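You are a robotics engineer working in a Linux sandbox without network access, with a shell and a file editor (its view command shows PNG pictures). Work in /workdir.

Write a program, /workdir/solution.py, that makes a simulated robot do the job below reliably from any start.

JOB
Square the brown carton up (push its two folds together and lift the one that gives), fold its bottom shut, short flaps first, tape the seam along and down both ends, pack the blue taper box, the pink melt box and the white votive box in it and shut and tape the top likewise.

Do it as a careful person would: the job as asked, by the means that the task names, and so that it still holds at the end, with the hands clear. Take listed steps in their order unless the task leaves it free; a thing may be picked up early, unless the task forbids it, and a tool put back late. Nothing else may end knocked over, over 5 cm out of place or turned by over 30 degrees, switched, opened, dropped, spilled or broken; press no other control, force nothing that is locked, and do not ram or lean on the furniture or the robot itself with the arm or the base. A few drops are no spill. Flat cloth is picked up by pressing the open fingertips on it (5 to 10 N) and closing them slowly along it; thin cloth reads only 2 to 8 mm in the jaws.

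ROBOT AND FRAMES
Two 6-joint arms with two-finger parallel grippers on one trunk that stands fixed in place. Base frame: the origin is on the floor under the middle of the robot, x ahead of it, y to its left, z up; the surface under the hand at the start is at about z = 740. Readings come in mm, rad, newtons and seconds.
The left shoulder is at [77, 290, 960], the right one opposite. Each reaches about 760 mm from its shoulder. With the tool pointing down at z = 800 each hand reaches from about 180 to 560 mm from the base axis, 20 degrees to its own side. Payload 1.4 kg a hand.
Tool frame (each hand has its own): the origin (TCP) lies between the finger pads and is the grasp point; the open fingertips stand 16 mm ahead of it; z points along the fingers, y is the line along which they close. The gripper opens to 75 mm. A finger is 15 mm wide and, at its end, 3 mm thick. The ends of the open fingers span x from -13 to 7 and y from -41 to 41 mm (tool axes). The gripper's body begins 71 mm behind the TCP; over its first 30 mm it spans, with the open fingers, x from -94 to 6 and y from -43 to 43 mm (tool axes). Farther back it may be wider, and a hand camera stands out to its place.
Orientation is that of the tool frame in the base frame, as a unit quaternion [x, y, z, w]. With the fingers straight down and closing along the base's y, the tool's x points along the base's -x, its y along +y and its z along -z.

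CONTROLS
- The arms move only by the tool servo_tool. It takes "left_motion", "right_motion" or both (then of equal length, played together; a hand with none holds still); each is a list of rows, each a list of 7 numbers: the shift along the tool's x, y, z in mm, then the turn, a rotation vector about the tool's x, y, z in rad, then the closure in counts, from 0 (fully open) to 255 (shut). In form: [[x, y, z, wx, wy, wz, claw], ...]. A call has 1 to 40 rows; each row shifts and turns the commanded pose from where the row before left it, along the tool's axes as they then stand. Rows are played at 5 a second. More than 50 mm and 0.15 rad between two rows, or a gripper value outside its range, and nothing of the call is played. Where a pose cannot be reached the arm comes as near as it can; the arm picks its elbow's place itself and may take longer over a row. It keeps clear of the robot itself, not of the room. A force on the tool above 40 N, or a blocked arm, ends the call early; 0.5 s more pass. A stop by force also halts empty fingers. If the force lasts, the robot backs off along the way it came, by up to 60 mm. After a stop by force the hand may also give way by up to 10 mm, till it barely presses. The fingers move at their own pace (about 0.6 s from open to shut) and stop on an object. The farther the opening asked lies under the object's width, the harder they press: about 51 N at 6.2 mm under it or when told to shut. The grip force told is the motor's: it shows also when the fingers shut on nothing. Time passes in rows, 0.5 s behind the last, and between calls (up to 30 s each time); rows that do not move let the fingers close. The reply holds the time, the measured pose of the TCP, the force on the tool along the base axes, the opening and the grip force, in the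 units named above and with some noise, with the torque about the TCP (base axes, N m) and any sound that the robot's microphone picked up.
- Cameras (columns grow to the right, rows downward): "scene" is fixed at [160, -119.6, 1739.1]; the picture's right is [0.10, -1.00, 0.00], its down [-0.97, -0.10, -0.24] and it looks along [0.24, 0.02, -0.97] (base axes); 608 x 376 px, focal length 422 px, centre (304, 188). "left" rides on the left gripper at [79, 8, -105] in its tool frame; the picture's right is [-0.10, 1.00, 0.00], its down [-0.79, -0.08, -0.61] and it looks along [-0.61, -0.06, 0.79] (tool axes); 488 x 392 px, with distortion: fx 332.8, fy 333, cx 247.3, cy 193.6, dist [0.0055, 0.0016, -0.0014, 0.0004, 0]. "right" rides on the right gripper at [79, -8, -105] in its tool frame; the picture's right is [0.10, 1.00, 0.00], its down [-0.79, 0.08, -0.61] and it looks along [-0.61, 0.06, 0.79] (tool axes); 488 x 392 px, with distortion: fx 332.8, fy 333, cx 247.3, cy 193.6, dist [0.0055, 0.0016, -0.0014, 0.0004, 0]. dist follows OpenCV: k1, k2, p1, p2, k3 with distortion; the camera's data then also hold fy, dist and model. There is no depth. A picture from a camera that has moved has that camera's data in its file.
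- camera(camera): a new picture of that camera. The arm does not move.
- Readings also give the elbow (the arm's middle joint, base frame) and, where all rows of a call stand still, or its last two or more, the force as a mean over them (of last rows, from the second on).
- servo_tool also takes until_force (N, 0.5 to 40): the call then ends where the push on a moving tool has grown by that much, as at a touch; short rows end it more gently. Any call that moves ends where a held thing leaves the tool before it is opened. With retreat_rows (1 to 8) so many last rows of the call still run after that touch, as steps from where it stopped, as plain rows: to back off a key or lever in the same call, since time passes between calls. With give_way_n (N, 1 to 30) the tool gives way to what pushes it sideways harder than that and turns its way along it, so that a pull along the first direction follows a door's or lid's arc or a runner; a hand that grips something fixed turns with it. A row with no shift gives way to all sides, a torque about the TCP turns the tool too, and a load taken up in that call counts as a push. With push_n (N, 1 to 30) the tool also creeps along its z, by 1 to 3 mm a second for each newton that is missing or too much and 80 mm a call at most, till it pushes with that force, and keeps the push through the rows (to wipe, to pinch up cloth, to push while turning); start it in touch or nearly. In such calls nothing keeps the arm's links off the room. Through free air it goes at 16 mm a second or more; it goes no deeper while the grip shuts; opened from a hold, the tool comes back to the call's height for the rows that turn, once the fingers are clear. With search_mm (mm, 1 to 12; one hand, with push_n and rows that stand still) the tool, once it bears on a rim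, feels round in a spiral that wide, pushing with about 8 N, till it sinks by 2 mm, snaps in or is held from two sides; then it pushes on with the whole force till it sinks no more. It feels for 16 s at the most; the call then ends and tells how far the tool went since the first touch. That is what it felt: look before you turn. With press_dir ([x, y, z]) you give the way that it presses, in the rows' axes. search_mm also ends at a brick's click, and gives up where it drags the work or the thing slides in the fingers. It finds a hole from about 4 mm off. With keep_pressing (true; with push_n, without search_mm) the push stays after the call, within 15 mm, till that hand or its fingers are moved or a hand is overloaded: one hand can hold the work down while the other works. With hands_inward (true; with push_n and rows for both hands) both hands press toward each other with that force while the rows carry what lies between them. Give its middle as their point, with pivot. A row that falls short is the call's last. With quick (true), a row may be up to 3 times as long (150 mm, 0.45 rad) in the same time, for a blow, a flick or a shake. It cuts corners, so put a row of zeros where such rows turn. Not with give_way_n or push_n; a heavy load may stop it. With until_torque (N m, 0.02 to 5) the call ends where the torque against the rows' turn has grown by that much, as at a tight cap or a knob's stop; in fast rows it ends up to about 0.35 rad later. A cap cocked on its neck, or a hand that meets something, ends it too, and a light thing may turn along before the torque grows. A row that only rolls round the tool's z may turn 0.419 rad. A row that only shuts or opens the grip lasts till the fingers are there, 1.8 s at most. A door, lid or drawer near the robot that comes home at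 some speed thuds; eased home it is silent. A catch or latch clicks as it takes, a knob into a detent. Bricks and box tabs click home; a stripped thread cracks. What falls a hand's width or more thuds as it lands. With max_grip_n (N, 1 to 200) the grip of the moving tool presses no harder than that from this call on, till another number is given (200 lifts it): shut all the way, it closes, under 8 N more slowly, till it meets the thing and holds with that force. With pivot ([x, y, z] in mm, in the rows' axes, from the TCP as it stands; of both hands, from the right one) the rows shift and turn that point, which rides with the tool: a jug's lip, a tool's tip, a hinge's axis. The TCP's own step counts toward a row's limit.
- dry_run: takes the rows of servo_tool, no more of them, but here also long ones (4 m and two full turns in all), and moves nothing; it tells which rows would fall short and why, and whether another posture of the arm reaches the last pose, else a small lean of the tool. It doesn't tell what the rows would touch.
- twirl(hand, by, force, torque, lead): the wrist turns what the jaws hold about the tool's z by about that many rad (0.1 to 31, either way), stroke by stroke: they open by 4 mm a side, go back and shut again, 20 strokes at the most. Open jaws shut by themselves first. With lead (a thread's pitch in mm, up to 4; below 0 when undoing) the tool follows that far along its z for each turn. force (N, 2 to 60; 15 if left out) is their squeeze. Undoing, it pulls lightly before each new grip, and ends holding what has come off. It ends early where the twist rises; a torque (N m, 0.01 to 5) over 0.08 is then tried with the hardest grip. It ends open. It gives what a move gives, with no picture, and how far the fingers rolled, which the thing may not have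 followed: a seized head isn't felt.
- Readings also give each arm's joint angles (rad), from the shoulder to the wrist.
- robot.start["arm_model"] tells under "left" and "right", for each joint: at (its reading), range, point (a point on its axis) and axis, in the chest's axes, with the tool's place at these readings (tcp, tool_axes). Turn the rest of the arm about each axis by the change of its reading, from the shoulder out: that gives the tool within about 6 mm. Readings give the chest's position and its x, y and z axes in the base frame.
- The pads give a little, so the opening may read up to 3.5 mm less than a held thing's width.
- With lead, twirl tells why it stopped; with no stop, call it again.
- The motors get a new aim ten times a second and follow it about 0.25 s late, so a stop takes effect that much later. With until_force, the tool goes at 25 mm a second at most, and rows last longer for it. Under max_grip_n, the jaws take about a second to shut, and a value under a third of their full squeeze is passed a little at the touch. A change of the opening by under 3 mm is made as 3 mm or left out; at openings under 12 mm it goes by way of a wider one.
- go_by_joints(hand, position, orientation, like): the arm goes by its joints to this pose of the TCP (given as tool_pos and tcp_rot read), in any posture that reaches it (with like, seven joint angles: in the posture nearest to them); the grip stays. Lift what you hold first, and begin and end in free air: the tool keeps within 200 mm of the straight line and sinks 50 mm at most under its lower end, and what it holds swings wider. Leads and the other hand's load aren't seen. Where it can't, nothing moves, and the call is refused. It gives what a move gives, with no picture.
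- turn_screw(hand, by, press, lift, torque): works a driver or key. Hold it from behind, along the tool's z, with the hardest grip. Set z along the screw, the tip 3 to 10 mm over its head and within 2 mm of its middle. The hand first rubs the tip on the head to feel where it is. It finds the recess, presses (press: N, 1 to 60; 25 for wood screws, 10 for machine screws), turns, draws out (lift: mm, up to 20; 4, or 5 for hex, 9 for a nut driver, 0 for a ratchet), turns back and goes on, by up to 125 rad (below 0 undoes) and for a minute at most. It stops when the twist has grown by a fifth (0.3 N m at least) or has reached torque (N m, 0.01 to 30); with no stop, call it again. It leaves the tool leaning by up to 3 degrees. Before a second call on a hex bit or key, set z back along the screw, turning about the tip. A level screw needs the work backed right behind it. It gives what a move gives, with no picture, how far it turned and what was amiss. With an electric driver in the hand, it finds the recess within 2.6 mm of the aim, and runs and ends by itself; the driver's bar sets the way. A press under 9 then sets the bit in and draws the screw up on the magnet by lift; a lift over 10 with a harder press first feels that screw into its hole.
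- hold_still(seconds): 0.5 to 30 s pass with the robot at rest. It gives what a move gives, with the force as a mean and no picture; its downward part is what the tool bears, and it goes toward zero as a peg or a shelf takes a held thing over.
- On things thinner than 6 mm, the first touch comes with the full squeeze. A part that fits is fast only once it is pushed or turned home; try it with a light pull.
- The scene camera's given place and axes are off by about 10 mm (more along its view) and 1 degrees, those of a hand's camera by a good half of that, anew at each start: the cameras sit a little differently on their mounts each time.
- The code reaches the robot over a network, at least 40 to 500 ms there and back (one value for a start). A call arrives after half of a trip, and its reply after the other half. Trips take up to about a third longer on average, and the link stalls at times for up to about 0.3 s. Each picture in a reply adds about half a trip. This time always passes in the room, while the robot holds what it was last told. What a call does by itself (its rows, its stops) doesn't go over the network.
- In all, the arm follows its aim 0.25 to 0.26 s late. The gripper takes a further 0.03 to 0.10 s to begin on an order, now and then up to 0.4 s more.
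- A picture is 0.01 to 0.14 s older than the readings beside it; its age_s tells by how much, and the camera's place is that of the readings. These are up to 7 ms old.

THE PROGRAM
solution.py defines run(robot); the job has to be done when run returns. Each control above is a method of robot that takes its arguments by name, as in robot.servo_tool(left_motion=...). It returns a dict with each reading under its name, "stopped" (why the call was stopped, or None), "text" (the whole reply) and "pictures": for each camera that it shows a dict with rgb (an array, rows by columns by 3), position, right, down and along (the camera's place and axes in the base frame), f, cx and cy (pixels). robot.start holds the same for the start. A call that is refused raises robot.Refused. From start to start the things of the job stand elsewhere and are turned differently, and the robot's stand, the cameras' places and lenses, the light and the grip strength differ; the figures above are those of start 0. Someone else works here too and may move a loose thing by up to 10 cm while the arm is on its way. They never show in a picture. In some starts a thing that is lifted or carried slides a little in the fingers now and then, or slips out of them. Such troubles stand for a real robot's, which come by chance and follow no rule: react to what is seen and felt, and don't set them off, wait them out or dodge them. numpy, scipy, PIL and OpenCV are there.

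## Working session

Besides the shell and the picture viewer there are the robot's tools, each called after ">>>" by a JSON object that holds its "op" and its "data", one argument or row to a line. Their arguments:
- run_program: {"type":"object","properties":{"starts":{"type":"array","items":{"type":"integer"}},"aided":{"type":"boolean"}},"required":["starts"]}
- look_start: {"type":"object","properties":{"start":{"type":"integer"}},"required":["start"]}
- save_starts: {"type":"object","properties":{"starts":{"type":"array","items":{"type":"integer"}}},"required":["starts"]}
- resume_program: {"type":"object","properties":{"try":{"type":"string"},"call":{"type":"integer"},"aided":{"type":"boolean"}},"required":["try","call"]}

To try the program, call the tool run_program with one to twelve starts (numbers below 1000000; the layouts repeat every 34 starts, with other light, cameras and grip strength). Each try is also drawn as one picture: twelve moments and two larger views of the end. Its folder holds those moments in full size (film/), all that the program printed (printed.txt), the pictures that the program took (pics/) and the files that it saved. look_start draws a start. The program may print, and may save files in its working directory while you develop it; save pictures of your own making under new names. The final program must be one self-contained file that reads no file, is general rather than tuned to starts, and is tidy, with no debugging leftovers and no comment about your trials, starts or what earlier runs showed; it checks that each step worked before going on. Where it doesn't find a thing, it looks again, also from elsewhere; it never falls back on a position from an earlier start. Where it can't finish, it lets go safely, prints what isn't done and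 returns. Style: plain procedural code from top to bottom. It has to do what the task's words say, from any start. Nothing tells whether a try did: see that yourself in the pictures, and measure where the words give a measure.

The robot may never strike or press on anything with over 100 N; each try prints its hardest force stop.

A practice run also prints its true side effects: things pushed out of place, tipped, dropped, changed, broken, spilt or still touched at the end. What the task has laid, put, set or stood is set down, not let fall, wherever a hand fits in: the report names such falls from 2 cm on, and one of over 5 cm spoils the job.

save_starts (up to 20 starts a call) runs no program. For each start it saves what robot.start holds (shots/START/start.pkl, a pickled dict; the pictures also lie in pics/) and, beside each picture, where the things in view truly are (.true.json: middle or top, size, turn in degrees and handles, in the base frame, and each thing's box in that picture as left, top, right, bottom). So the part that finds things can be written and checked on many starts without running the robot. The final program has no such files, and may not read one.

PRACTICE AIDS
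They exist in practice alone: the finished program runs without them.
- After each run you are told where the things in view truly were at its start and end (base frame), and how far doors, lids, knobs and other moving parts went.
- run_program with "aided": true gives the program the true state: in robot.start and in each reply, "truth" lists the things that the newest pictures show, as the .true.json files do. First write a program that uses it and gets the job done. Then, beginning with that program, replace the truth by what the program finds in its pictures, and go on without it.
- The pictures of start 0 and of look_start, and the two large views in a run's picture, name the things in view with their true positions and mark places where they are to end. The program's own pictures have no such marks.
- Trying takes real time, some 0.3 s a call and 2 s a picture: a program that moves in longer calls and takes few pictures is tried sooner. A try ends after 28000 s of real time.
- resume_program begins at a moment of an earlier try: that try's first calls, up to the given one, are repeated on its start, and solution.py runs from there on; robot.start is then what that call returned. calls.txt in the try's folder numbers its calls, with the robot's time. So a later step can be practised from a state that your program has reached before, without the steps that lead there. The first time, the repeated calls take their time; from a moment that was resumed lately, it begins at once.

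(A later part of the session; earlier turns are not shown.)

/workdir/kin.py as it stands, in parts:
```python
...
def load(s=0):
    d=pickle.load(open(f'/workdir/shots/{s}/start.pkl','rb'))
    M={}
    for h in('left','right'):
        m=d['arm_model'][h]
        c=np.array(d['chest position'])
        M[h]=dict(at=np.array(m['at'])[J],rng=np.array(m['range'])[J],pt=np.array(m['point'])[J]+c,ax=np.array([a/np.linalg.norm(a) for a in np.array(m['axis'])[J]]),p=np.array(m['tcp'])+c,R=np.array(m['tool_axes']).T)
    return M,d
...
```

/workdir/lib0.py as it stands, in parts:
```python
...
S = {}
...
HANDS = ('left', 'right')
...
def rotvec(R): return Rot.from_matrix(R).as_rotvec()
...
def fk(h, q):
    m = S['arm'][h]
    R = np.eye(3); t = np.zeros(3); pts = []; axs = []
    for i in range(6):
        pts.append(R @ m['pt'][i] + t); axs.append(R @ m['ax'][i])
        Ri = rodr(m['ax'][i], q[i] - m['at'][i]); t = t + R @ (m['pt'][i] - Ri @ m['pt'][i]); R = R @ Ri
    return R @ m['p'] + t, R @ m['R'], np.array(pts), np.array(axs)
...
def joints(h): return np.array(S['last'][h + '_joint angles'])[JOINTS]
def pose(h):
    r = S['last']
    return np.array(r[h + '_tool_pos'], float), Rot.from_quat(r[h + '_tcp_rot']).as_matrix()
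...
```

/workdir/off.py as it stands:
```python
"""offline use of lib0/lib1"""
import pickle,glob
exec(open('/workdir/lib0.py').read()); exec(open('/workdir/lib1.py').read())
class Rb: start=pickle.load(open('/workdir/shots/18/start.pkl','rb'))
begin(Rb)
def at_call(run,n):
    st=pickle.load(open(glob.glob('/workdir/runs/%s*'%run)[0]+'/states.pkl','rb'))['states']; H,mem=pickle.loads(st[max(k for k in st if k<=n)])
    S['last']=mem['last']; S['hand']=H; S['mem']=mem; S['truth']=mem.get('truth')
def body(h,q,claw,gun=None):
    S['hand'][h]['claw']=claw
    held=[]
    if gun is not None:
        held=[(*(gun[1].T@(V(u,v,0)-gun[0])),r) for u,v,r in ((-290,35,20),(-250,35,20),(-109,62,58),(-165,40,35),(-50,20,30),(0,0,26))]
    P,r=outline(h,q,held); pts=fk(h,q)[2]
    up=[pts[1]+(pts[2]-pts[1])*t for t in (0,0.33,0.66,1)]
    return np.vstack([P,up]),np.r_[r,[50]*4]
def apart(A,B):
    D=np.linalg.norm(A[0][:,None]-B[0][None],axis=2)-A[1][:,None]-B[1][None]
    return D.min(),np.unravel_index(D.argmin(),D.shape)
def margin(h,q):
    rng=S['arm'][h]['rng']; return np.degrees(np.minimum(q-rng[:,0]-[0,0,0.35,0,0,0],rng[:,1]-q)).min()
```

View /workdir/runs/052_start18/film.png

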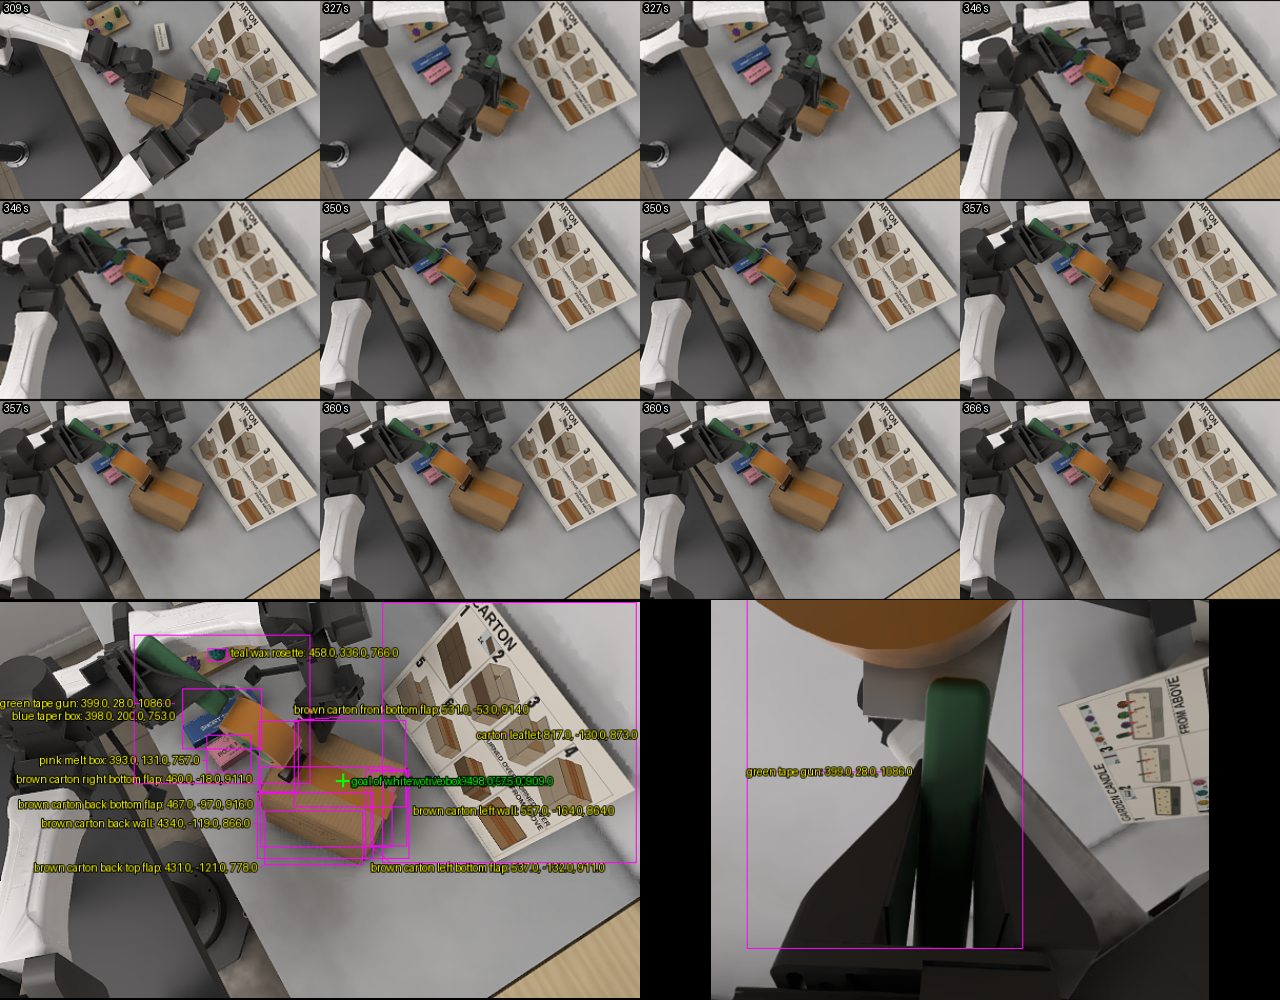

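```bash
cd /workdir && python -c "
import json
d=json.load(open('shots/18/pics/000_scene.true.json'))
print([k for k in d])
for t in d['things']:
    if 'wax' not in t['name']: print(t)
print({k:v for k,v in d.items() if k!='things'})
"; cat shots/18/pics/000_scene.json; echo; cat cam.py; cat show.py; cat mont.py; awk '/^def run\(robot\)/{f=1} f' runs/021_start18/solution.py; cat body_flaps2.py; cat t1.py
```

```text
['time_s', 'things']
{'name': 'brown carton', 'centre': [428.0, -55.0, 742.0], 'size': [210.0, 101.0, 4.0], 'yaw': -90.0, 'tilt': 0, 'foot_top_z': [740.0, 743.0]}
{'name': 'blue taper box', 'centre': [398.0, 200.0, 753.0], 'size': [165.0, 48.0, 26.0], 'yaw': 2.0, 'tilt': 0, 'foot_top_z': [740.0, 766.0], 'box': [173, 82, 250, 139]}
{'name': 'brown carton inside', 'top': [383.0, -55.0, 818.0], 'size': [198.0, 138.0], 'yaw': -90.0}
{'name': 'pink melt box', 'centre': [396.0, 118.0, 757.0], 'size': [105.0, 52.0, 34.0], 'yaw': 5.0, 'tilt': 0, 'foot_top_z': [740.0, 774.0], 'box': [227, 116, 255, 144]}
{'name': 'white votive box', 'centre': [628.0, 174.0, 760.0], 'size': [125.0, 44.0, 40.0], 'yaw': -110.0, 'tilt': 0, 'foot_top_z': [740.0, 780.0], 'box': [293, 41, 322, 102]}
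{'name': 'brown carton front bottom flap', 'centre': [339.0, -55.0, 742.0], 'handles': [[309.0, -21.0, 742.0]], 'moves': 'turns', 'axis': [0.0, 1.0, 0.0], 'pivot': [377.0, -55.0, 742.0], 'now': 0.0, 'shut_open': [90.0, 0.0], 'box': [231, 230, 270, 241]}
{'name': 'brown carton left bottom flap', 'centre': [343.0, -25.0, 748.0], 'handles': [[313.0, -49.0, 749.0]], 'moves': 'turns', 'axis': [0.0, -1.0, 0.03], 'pivot': [381.0, -25.0, 748.0], 'now': 0.0, 'shut_open': [90.0, 0.0], 'box': [232, 172, 271, 240]}
{'name': 'brown carton back bottom flap', 'centre': [339.0, -205.0, 751.0], 'handles': [[309.0, -239.0, 751.0]], 'moves': 'turns', 'axis': [0.0, -1.0, 0.0], 'pivot': [377.0, -205.0, 751.0], 'now': 0.0, 'shut_open': [90.0, 0.0], 'box': [241, 232, 320, 340]}
{'name': 'plant board', 'centre': [458.0, 365.0, 750.0], 'size': [112.0, 176.0, 20.0], 'yaw': -90.0, 'tilt': 0, 'foot_top_z': [740.0, 760.0], 'box': [180, 27, 247, 80]}
{'name': 'brown carton left wall', 'centre': [428.0, -25.0, 748.0], 'moves': 'turns', 'axis': [-1.0, 0.0, 0.0], 'pivot': [428.0, -100.0, 749.0], 'now': 2.0, 'shut_open': [90.0, 0.0], 'box': [237, 150, 310, 229]}
{'name': 'brown carton back wall', 'centre': [428.0, -205.0, 751.0], 'moves': 'turns', 'axis': [-1.0, 0.0, 0.0], 'pivot': [428.0, -310.0, 749.0], 'now': 178.0, 'shut_open': [90.0, 0.0], 'box': [270, 206, 365, 321]}
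{'name': 'brown carton left top flap', 'centre': [513.0, -25.0, 748.0], 'handles': [[543.0, -25.0, 748.0]], 'moves': 'turns', 'axis': [0.0, 1.0, -0.03], 'pivot': [475.0, -25.0, 748.0], 'now': 0.0, 'shut_open': [90.0, 0.0], 'box': [276, 135, 340, 206]}
{'time_s': 0.0}
{"position": [336.4, -279.0, 1713.4], "right": [0.866, -0.5, 0.0], "down": [-0.4818, -0.8345, -0.2673], "along": [0.1337, 0.2315, -0.9636], "f": 471.0, "cx": 304.0, "cy": 188.0, "age_s": 0.022}
import numpy as np, json, cv2
def loadcam(f):
    c=json.load(open(f[:-4]+'.json')); 
    for k in('position','right','down','along'): c[k]=np.array(c[k])
    c['rgb']=cv2.imread(f)[:,:,::-1]
    return c
def ray(c,u,v):
    x=(u-c['cx'])/c['f'];y=(v-c['cy'])/c.get('fy',c['f'])
    return c['right']*x+c['down']*y+c['along']
def onz(c,u,v,z):
    d=ray(c,u,v);return c['position']+d*(z-c['position'][2])/d[2]
def proj(c,P):
    d=np.asarray(P,float)-c['position'];z=d@c['along']
    return np.stack([c['cx']+c['f']*(d@c['right'])/z,c['cy']+c.get('fy',c['f'])*(d@c['down'])/z],-1)
def ortho(c,z,x0,x1,y0,y1,s=3,grid=50):
    xs=np.arange(x1,x0,-1/s);ys=np.arange(y1,y0,-1/s)
    X,Y=np.meshgrid(xs,ys,indexing='ij')
    uv=proj(c,np.stack([X,Y,np.full_like(X,z)],-1)).astype(np.float32)
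    im=cv2.remap(np.ascontiguousarray(c['rgb']),uv[...,0],uv[...,1],cv2.INTER_CUBIC)
    if grid:
        for x in range(int(np.ceil(x0/grid))*grid,int(x1),grid):
            r=int((x1-x)*s);cv2.line(im,(0,r),(im.shape[1],r),(0,0,255),1);cv2.putText(im,str(x),(0,r-2),0,0.4,(255,0,0))
        for y in range(int(np.ceil(y0/grid))*grid,int(y1),grid):
            r=int((y1-y)*s);cv2.line(im,(r,0),(r,im.shape[0]),(0,0,255),1);cv2.putText(im,str(y),(r,10),0,0.4,(255,0,0))
    return im
import sys,glob
from mont import mont
# show.py run first count [cols] [scale] [filter]
run=glob.glob('runs/%s*'%sys.argv[1])[0]
flt=sys.argv[6] if len(sys.argv)>6 else ''
fs=[f for f in sorted(glob.glob(run+'/pics/*.png')) if not f.split('/')[-1].startswith('000') and any(x in f for x in flt.split(','))]
a=int(sys.argv[2]);n=int(sys.argv[3]); fs=fs[a:][:n]
mont(fs,'view/m.png',int(sys.argv[4]) if len(sys.argv)>4 else 3,float(sys.argv[5]) if len(sys.argv)>5 else 1.0,[f.split('/')[-1] for f in fs])
import sys
from PIL import Image, ImageDraw
def mont(files, out, cols=2, scale=1.0, labels=None):
    ims=[Image.open(f).convert('RGB') if isinstance(f,str) else f for f in files]
    w=max(i.width for i in ims); h=max(i.height for i in ims)
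    w=int(w*scale); h=int(h*scale)
    rows=(len(ims)+cols-1)//cols
    M=Image.new('RGB',(w*cols,h*rows))
    for k,i in enumerate(ims):
        j=i.resize((int(i.width*scale),int(i.height*scale)),Image.LANCZOS)
        d=ImageDraw.Draw(j); 
        lab=labels[k] if labels else (files[k][-40:] if isinstance(files[k],str) else str(k))
        d.rectangle([0,0,7*len(lab),12],fill=(0,0,0)); d.text((2,0),lab,fill=(255,255,0))
        M.paste(j,((k%cols)*w,(k//cols)*h))
    M.save(out)
if __name__=='__main__':
    mont(sys.argv[4:], sys.argv[1], int(sys.argv[2]), float(sys.argv[3]))
def run(robot):
    begin(robot, '017_start18', 23)
    def arc(a, f=0):
        t = math.radians(a); r = np.interp(a, [0, 15, 45], [148, 148, 130]); R = rot(X, np.interp(a, [0, 15, 60], [15, 15, 50])) @ DOWN
        return push([440, -165 - r * math.cos(t), 740 + r * math.sin(t)], R, [0, f, 0])
    play({'right': [arc(150), arc(155), arc(158)]}, step=12, rest=1); look('scene'); state()
    play({'right': [arc(a) for a in np.arange(155, 64, -10)]}, step=20, rest=1); state()
    p, R = pose('left'); q, Q = pose('right')
    go({'left': [(p + [0, 0, 15], R), (p + [-25, 0, 30], R), (p + [-25, 30, 200], R), (V(300, 300, 980), DOWN)], 'right': [(q + [0, -20, 10], Q), (q + [0, -30, 30], Q), (q + [0, -50, 50], Q), (V(380, -270, 1000), DOWN)]}, tries=0, swing=True)
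    look('scene'); state()
    H0, e = lying() if (ang('left wall') or 90) > 10 else (V(394, -45, 893), rot(Z, -86) @ X)
    yaw = math.degrees(math.atan2(e[1], e[0]))
    def at(H, e, th, back=0, claw=None):
        a = np.cross(Z, e); f = a * cosd(th) - Z * sind(th)
        d = f * cosd(30) - e * sind(30)
        return (H - 42 * f + 15 * e - d * back, frame(d, e), claw)
    go({'right': [at(H0 + Z * 10, e, 26, 60, 0)]}, swing=True, tries=0)
    go({'right': [at(H0 - Z * 14, e, 26, 50, 0), at(H0 - Z * 10, e, 26, 0, 0)]})
    play({'right': [at(H0 - Z * 4, e, 26, 0, 128), at(H0, e, 26, 0, 255)]}, rest=4); state('pinched')
    e1 = rot(Z, 135) @ X; H1 = V(450, -70, 916) + np.cross(Z, e1) * 77
    way = []
    for k, th, z in ((0.05, 40, 965), (0.2, 60, 988), (0.4, 85, 965), (0.6, 96, 940), (1, 96, 930)):
        H = H0 + (H1 - H0) * k; H[2] = z; way.append(at(H, rot(Z, yaw + (-225 - yaw) * k) @ X, th))
    play({'right': way}, step=20, rest=1); state('over')
    play({'right': [at(H1, e1, 92)]}, step=8, rest=1); state('down')
    grip('right', 100); state('open')
    play({'right': [at(H1, e1, 85, 35), (V(350, -280, 1010), rot(Y, -15) @ DOWN, 255)]}, step=20, rest=1); look('scene'); state('off')
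NEAR = V(-25, 0, -3)
def stroke(h, name, end=90, s=0):
    hinge, m = hinges()[name]; t = along(h, hinge, m)
    def at(d, z, tilt, fi=0, fd=0, point=NEAR):
        p = hinge + m * d + Z * z + t * s
        R = nearest(h, p, frame(-Z * cosd(tilt) - m * sind(tilt), -m), point=point, w=(1, 1, 1), margin=8)
        return p - R @ point, R, 255, (m * fi - Z * fd, point)
    def edge(b, tilt, fi, fd): return (76 * sind(b) - 2 * cosd(b), 76 * cosd(b) + 2 * sind(b), tilt, fi, fd)
    def face(b, tilt, f, r=50): return (r * sind(b) - 2 * cosd(b), r * cosd(b) + 2 * sind(b), tilt, f * min(cosd(b), 0) * 0.5, f, TIP)
    travel(h, *at(-10, 110, 33)[:3], tries=0); go({h: [at(-10, 86, 33)]}, tries=1); state(name)
    steps = [edge(0, 33, 1, 4), edge(14, 33, 2, 8), edge(28, 33, 2, 8), edge(42, 33, 2, 8), edge(56, 33, 1, 8), edge(70, 33, 0, 8), face(82, 28, 8), face(94, 20, 8)]
    if end > 90: steps += [face(110, 15, 6, 53), face(128, 15, 6, 57), face(142, 15, 6, 61), face(150, 15, 6, 63)]
    for st in steps:
        r = play({h: [at(*st)]}, step=8, rest=1, free=True, quiet=True); state(ints(st[:3]) + ' e' + ints(pose(h)[0] - goal(h)[0]) + ' F' + ints(r[h + '_ft_force']))
        if r['stopped']: break
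    if end > 90: play({h: [at(*face(125, 15, 3, 57)), at(*face(100, 15, 2, 55)), at(*face(70, 15, 0, 55))]}, step=12, free=True, quiet=True)
    else: play({h: [at(*face(70, 20, 2, 45)), at(*face(40, 20, 0, 50))]}, step=12, free=True, quiet=True)
    go({h: [at(30, 105, 15, 0, 0, TIP)]}, tries=0)
    state('free')
def roof(s=-55, tilt=35):
    h = 'left'; H = hinges(); c = (H['front'][0] + H['back'][0]) / 2; m = H['back'][1]; t = along(h, c, m)
    def at(z, w, off=0, f=0):
        p = c + t * s + Z * z + m * off
        return push(p, frame(t * sind(tilt) - Z * cosd(tilt), -t), -Z * f, int(255 * (1 - w / 75)))
    travel(h, *at(100, 75)[:3], tries=0); go({h: [at(60, 75)]})
    for st in ((42, 70, 0, 4), (30, 58, 0, 10), (18, 46, 0, 12), (8, 40, 0, 13), (4, 40, 0, 14), (3, 40, 0, 16)):
        r = play({h: [at(*st)]}, step=8, rest=2, free=True); state(str(st))
def run(robot):
    begin(robot, '045_start18', 86); S['lenient'] = 1
    state(); park('left')
    stroke('left', 'back', s=-25); park('left'); roof(); look('scene'); state()
from kin import *
M,d=load(0)
X,Y,Z=np.eye(3)
def sol(h,p,R):
    m=M[h]; b=(None,1e9)
    for seed in (m['at'],np.radians([0,30,60,-30,90,0])):
        r=ik(m,p,R,seed)
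        if r[1]<b[1]: b=r
    return b
print(np.degrees(M['right']['at']),np.degrees(M['left']['at']))
for h in ('left','right'):
 for xs in (1,-1):
  for y in (100,-75,-200):
   for x in (300,350,400):
    s=''
    for pitch in (90,75,60,45,30,15,0,-15):
        d=X*math.sin(math.radians(pitch))-Z*math.cos(math.radians(pitch))
        q,e=sol(h,np.array([x,y,915.]),frame(d,xs*Y))
        s+=' %3d'%margin(M[h],q) if e<1 else '   .'
    print(h,'x_tool',xs,(x,y),s)
```

```bash
cd /workdir && for r in 049 050; do echo "== $r"; awk '/^def run\(robot\)/{f=1} f' runs/${r}_start18/solution.py; cat runs/${r}_start18/printed.txt | cut -c1-170 | head -30; done; echo; cat runs/052_start18/printed.txt | cut -c1-170 | head -40; python show.py 050 0 6 3 0.85 left
```

```text
== 049
def run(robot):
    begin(robot, '047_start18', 135); S['lenient'] = 1; S['gun'] = 1
    h = 'right'; call('hold_still', seconds=0.5)
    K = hinges(); c = (K['front'][0] + K['back'][0]) / 2; s = np.cross(K['front'][1], Z); s *= np.sign(s[1]); n = np.cross(Z, s)
    G = rot(s, 0) @ inuse(c, s, 90.3)[1]; o = V(571, -233, 1001) + G @ V(141, -52, 0); p, R = pose(h)
    H = (G.T @ (p - o), G.T @ R); ROLLER = H[1].T @ -H[0]; print(H[0], (o - c) @ s, (o - c) @ n, o[2] - c[2])
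    def at(d, z, al, fs=0, fd=0):
        p, R = onto(*inuse(c + s * d + Z * z, s, al), H)
        return p, R, None, (s * fs - Z * fd, ROLLER)
    def step(st, normal=None, pics=('left',)):
        if normal is None: resync(h)
        else: resync_on(h, ROLLER, normal)
        r = play({h: [at(*st)]}, step=5, turn=0.05, rest=1, quiet=2)
        p, R = pose(h); P = p + R @ ROLLER - c; u = R @ H[1].T @ X
        print('#%d' % S['n'], st, 'roller', ints((P @ s, P @ n, P[2])), 'al %.0f lean %.0f' % (math.degrees(math.atan2(-u[2], -u @ s)), math.degrees(u @ n)), 'F', ints((r[h + '_ft_force'] @ s, r[h + '_ft_force'] @ n, r[h + '_ft_force'][2])), notes(r))
        for k in pics: look(k)
    W = -119.5
    B = [s, Z]
    step((W, -55, 86, 1), B, ()); step((W, -55, 86, 4), B, ()); step((W, -45, 86, 4, -1), B, ()); step((W, -30, 86, 4, -1), B, ()); step((W, -15, 86, 4, -1), B, ())
    step((W, -5, 86, 4, -1), B, ()); step((W, -5, 86, -1, 0), B); step((W - 3, 8, 84, 0, 0), B, ()); step((W - 3, 20, 80, 0, 0), B); step((-105, 20, 75, 0, 0), None, ('left', 'scene'))
    step((-105, 14.5, 75, 0, 2), B, ()); step((-105, 14.5, 75, 0, 5), B)
    for d in (-90, -75, -60, -45, -30): step((d, 14.5, 75, 1.5, 5), B, ('left', 'scene'))
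    state()
[-216.6   31.7    3.4] -119.62744797828962 2.1189081998233554 -56.22579708765329
#137 (-119.5, -55, 86, 1) roller (-119,-2,-51) al 86 lean -0 F (-4,-5,-3) 
#138 (-119.5, -55, 86, 4) roller (-115,-1,-51) al 86 lean -0 F (-8,-5,-3) 
#139 (-119.5, -45, 86, 4, -1) roller (-116,-2,-40) al 86 lean -0 F (-5,0,-9) heard: rip
#140 (-119.5, -30, 86, 4, -1) roller (-116,-2,-24) al 86 lean -0 F (-4,0,-9) 
#141 (-119.5, -15, 86, 4, -1) roller (-116,-1,-4) al 86 lean -0 F (-2,4,-8) heard: rip
#142 (-119.5, -5, 86, 4, -1) roller (-107,-1,11) al 87 lean -1 F (-1,3,-8) 
#143 (-119.5, -5, 86, -1, 0) roller (-129,6,10) al 83 lean 1 F (2,4,-8) 
#145 (-122.5, 8, 84, 0, 0) roller (-123,1,20) al 85 lean 0 F (4,5,-9) 
#146 (-122.5, 20, 80, 0, 0) roller (-121,-3,26) al 81 lean 1 F (-3,-6,-1) 
#148 (-105, 20, 75, 0, 0) roller (-105,1,21) al 75 lean 0 F (-3,-5,-1) 
#151 (-105, 14.5, 75, 0, 2) roller (-113,3,14) al 74 lean 0 F (-2,-6,0) 
#152 (-105, 14.5, 75, 0, 5) roller (-114,8,7) al 75 lean 1 F (2,4,-5) 
#154 (-90, 14.5, 75, 1.5, 5) roller (-112,6,6) al 74 lean 1 F (-6,-5,2) heard: rip
#157 (-75, 14.5, 75, 1.5, 5) roller (-111,4,7) al 74 lean 1 F (-6,-4,2) 
#160 (-60, 14.5, 75, 1.5, 5) roller (-105,-2,10) al 73 lean -0 F (-8,-5,2) 
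#163 (-45, 14.5, 75, 1.5, 5) roller (-103,0,11) al 73 lean 0 F (-7,-1,-5) 
#166 (-30, 14.5, 75, 1.5, 5) roller (-101,1,11) al 73 lean 0 F (-8,-1,-4) 
    root(540,-46,866) y124 t90 bbf=90 fbf=88 lbf=90 lw=90 rbf=90 rw=90 gun(539,-185,1076) y-54 t91
== 050
def run(robot):
    begin(robot, '049_start18', 148); S['lenient'] = 1; S['gun'] = 1
    c, s, at, step = tape_setup(); B = [s, Z]; LS = ('left', 'scene')
    step((-88, 20, 75, 1, 0), None, ('left',)); step((-88, 14.5, 75, 1, 2), B); step((-88, 14.5, 75, 1, 5), B, ('left',))
    for d in (-75, -60, -45, -30, -15): step((d, 14.5, 78, 2, 5), B, LS)
    state()
#149 (-88, 20, 75, 1, 0) roller (-75,-5,22) al 76 lean -1 
#151 (-88, 14.5, 75, 1, 2) roller (-73,-3,21) al 75 lean -1 
#152 (-88, 14.5, 75, 1, 5) roller (-73,2,17) al 75 lean 0 heard: rip
#154 (-75, 14.5, 78, 2, 5) roller (-55,5,16) al 79 lean 1 heard: rip
#157 (-60, 14.5, 78, 2, 5) roller (-38,-2,17) al 78 lean -1 heard: rip
#160 (-45, 14.5, 78, 2, 5) roller (-22,-3,17) al 78 lean -0 heard: rip
#163 (-30, 14.5, 78, 2, 5) roller (-6,-1,17) al 78 lean -0 heard: rip
#166 (-15, 14.5, 78, 2, 5) roller (7,-1,17) al 78 lean 0 
    root(541,-46,866) y124 t90 bbf=90 fbf=90 lbf=90 lw=90 rbf=90 rw=90 gun(486,-102,1080) y-54 t91

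#158 L (430,-31,932) e(18,-15,12) r(-4,-5,0) F(3,-3,0) w40 
   left off root(541,-46,866) y124 t90 bbf=90 fbf=90 lbf=90 lw=90 rbf=90 rw=90 gun(512,-139,1080) y-50 t91
[ 0.8 -0.  -0.6] [ 0.3 -0.8  0.5] [-0.5 -0.6 -0.7]
#163 L (498,-6,928) e(-6,-2,8) r(-1,1,0) F(2,0,12) w0 
#164 L (498,-6,928) e(-5,2,2) r(0,1,0) F(-4,2,23) w0 
   on root(539,-48,866) y124 t90 bbf=90 fbf=90 lbf=90 lw=90 rbf=90 rw=90 gun(511,-138,1080) y-50 t91
#165 (-20, 14.5, 75, 0, 5) roller (-17,-1,17) al 73 lean 0 heard: rip
#166 (20, 14.5, 70, 0, 5) roller (19,3,16) al 69 lean 0 heard: rip, rip
#167 (45, 14.5, 62, 0, 5) roller (39,8,16) al 62 lean 1 heard: rip
#168 (70, 14.5, 52, 0, 5) roller (64,3,15) al 52 lean 0 heard: rip, rip
#169 (92, 14.5, 42, 0, 5) roller (69,5,18) al 47 lean 3 the left forearm leant on something, up to 12 N
    root(561,-33,862) y124 t88 bbf=90 fbf=90 lbf=90 lw=90 rbf=90 rw=90 gun(408,11,1070) y-58 t96
#172 (95, 20, 40, 0, 0) roller (68,5,18) al 47 lean 3 right hand out of reach, approached as far as the arm can: row 1 (row 1: the arm would meet the other arm; short by 
#173 (132, 20, 38) roller (80,3,35) al 46 lean 2 right hand out of reach, approached as far as the arm can: row 6 (row 6: the arm would meet the other arm; short by 6.0 m
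#174 (132, -10, 38) roller (81,3,35) al 46 lean 2 right hand out of reach, approached as far as the arm can: row 1 (row 1: the arm would meet the other arm; short by 6.0 
#176 (128, -45, 38) roller (81,3,35) al 46 lean 2 right hand out of reach, approached as far as the arm can: row 1 (row 1: the arm would meet the other arm; short by 17.0
    root(561,-33,862) y124 t88 bbf=90 fbf=90 lbf=90 lw=90 rbf=90 rw=90 gun(399,26,1086) y-57 t97
#179 (119.5, -45, 38, -2) roller (81,3,35) al 46 lean 2 right hand out of reach, approached as far as the arm can: row 1 (row 1: the arm would meet the other arm; short b
    root(561,-33,862) y124 t88 bbf=90 fbf=90 lbf=90 lw=90 rbf=90 rw=90 gun(399,26,1086) y-57 t97
#181 (119.5, -45, 38, -4.5) roller (82,2,35) al 46 lean 2 right hand out of reach, approached as far as the arm can: row 1 (row 1: the arm would meet the other arm; short
    root(561,-33,862) y124 t88 bbf=90 fbf=90 lbf=90 lw=90 rbf=90 rw=90 gun(399,26,1086) y-57 t97
#184 (119.5, -45, 46, -4.5) roller (82,2,36) al 46 lean 2 right hand out of reach, approached as far as the arm can: row 1 (row 1: the arm would meet the other arm; short
#186 (119.5, -45, 54, -4.5) roller (82,1,35) al 46 lean 2 right hand out of reach, approached as far as the arm can: row 4 (row 4: the arm would meet the other arm; short
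#188 (119.5, -45, 62, -4.5) roller (83,1,35) al 46 lean 2 right hand out of reach, approached as far as the arm can: row 1 (row 1: the arm would meet the other arm; short
    root(561,-33,862) y124 t88 bbf=90 fbf=90 lbf=90 lw=90 rbf=90 rw=90 gun(399,27,1086) y-57 t97
```

View /workdir/view/m.png

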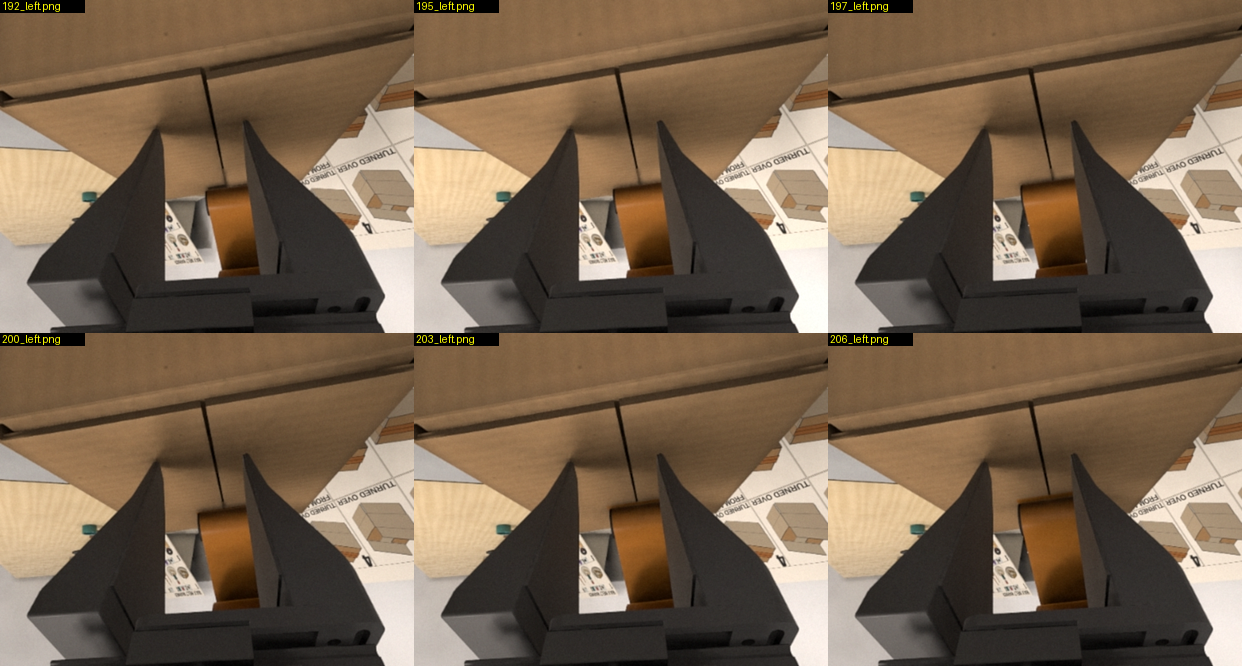

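```bash
cd /workdir && cat > t5.py <<'EOF'
from off import *
for run in ('017','021','045','046','047','050'):
    st=pickle.load(open(glob.glob('/workdir/runs/%s*'%run)[0]+'/states.pkl','rb'))['states']
    E=[]
    for k in st:
        H,mem=pickle.loads(st[k])
        if 'last' not in mem: continue
        S['last']=mem['last']
        for h in HANDS:
            p,R=fk(h,joints(h))[:2]; q,Q=pose(h); E.append([*(p-q),*np.degrees(rotvec(R@Q.T))])
    if E: print(run,np.abs(E).max(0),np.abs(E).mean(0))
for h in HANDS:
    m=S['arm'][h]; print(h,np.degrees(m['at']),np.degrees(m['rng']).T,m['pt'],m['ax'],m['p'],m['R'],sep='\n')
import time; q=m['at']; t=time.time()
for i in range(1000): fk(h,q)
print((time.time()-t),'ms fk')
EOF
python t5.py; python mont.py view/m.png 4 0.52 $(for s in 1 4 9 12 20 21 22 23 25 26 27 33; do echo shots/$s/pics/000_scene.png; done); python - <<'EOF'
import json
for s in range(34):
    c=json.load(open(f'/workdir/shots/{s}/pics/000_scene.json')); print(s,[round(a) for a in c['position']],[round(a,2) for a in c['along']],c['f'], 'dist' in c, end=' | ' if s%2==0 else '\n')
EOF
```

```text
021 [0.4 0.6 0.9 0.1 0.2 0.1] [0.1 0.2 0.2 0.  0.1 0.1]
045 [0.6 0.7 0.9 0.2 0.2 0.2] [0.2 0.2 0.2 0.  0.1 0. ]
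046 [0.7 0.7 0.9 0.2 0.2 0.2] [0.2 0.2 0.2 0.  0.1 0. ]
047 [0.6 0.7 0.9 0.2 0.2 0.2] [0.2 0.2 0.3 0.  0.1 0. ]
050 [0.6 0.8 0.9 0.2 0.2 0.2] [0.2 0.3 0.3 0.  0.1 0. ]
left
[19.6 18.2 90.  70.8 90.9 19.1]
[[-148.  -88.    2.  -88.    2. -118.]
 [ 173.  118.  175.   88.  178.  118.]]
[[  60.   299.8  919. ]
 [  78.8  293.1  959.9]
 [ 156.4  265.4 1210.7]
 [ 393.3  181.  1191.2]
 [ 431.7  167.4 1117.9]
 [ 395.3  180.9 1081.9]]
[[ 0.   0.  -1. ]
 [ 0.3  0.9  0. ]
 [ 0.3  0.9  0. ]
 [ 0.3  0.9  0. ]
 [ 0.9 -0.3  0. ]
 [-0.  -0.   1. ]]
[354.2 182.6 950. ]
[[-1.  0.  0.]
 [ 0.  1.  0.]
 [-0.  0. -1.]]
right
[41.   9.8 88.1 81.1 90.6 40. ]
[[-148.  -88.    2.  -88.    2. -118.]
 [ 173.  118.  175.   88.  178.  118.]]
[[  60.  -300.2  919. ]
 [  75.1 -287.1  959.9]
 [ 109.1 -257.5 1220. ]
 [ 298.5  -92.8 1245.5]
 [ 329.2  -66.1 1172.2]
 [ 300.1  -91.9 1136.2]]
[[ 0.   0.   1. ]
 [-0.7  0.8  0. ]
 [-0.7  0.8  0. ]
 [-0.7  0.8  0. ]
 [-0.8 -0.7 -0. ]
 [ 0.   0.  -1. ]]
[ 258.6  -92.4 1004.4]
[[-1. -0.  0.]
 [-0.  1.  0.]
 [-0.  0. -1.]]
0.13333415985107422 ms fk
0 [160, -120, 1739] [0.24, 0.02, -0.97] 422.4 False | 1 [115, 92, 1786] [0.32, -0.12, -0.94] 516.5 False
2 [268, 182, 1795] [0.22, -0.18, -0.96] 347.2 False | 3 [151, 138, 1815] [0.31, -0.12, -0.94] 459.3 False
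4 [316, 115, 1825] [0.26, -0.1, -0.96] 516.5 False | 5 [300, 19, 1774] [0.21, 0.03, -0.98] 320.1 False
6 [299, 153, 1707] [0.23, -0.37, -0.9] 480.5 False | 7 [220, 199, 1835] [0.31, -0.08, -0.95] 490.0 False
8 [345, 93, 1710] [0.18, -0.3, -0.94] 420.6 False | 9 [183, 138, 2047] [0.33, -0.23, -0.92] 516.5 False
10 [368, -64, 1742] [0.09, -0.0, -1.0] 358.7 False | 11 [215, 55, 1756] [0.35, -0.31, -0.89] 494.3 False
12 [237, 206, 1833] [0.17, -0.27, -0.95] 294.2 False | 13 [307, -19, 1836] [0.17, 0.07, -0.98] 471.7 False
14 [224, 138, 1815] [0.28, -0.1, -0.96] 413.7 False | 15 [85, 54, 2144] [0.25, 0.0, -0.97] 516.5 False
16 [395, 28, 1698] [0.16, -0.12, -0.98] 423.8 False | 17 [229, 257, 1796] [0.21, -0.37, -0.9] 507.2 False
18 [336, -279, 1713] [0.13, 0.23, -0.96] 471.0 False | 19 [44, 111, 1816] [0.37, -0.24, -0.9] 516.5 False
20 [242, 185, 1808] [0.14, -0.22, -0.96] 287.4 False | 21 [305, 123, 1702] [0.16, -0.3, -0.94] 417.5 False
22 [285, 703, 1313] [0.17, -0.78, -0.61] 485.1 False | 23 [254, 89, 1754] [0.23, -0.22, -0.95] 445.3 False
24 [205, 25, 1725] [0.25, -0.11, -0.96] 403.9 False | 25 [210, -690, 1402] [0.37, 0.66, -0.65] 505.1 False
26 [227, 430, 2098] [0.13, -0.4, -0.91] 516.5 False | 27 [-13, -898, 1658] [0.34, 0.66, -0.67] 516.5 False
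28 [147, 159, 1678] [0.32, -0.27, -0.91] 435.8 False | 29 [213, 10, 1858] [0.29, 0.01, -0.96] 482.6 False
30 [164, 15, 1878] [0.21, 0.01, -0.98] 479.4 False | 31 [51, 93, 1742] [0.38, -0.15, -0.91] 408.2 False
32 [267, 107, 1814] [0.27, -0.19, -0.94] 516.5 False | 33 [174, 170, 1766] [0.23, -0.2, -0.95] 360.1 False
```

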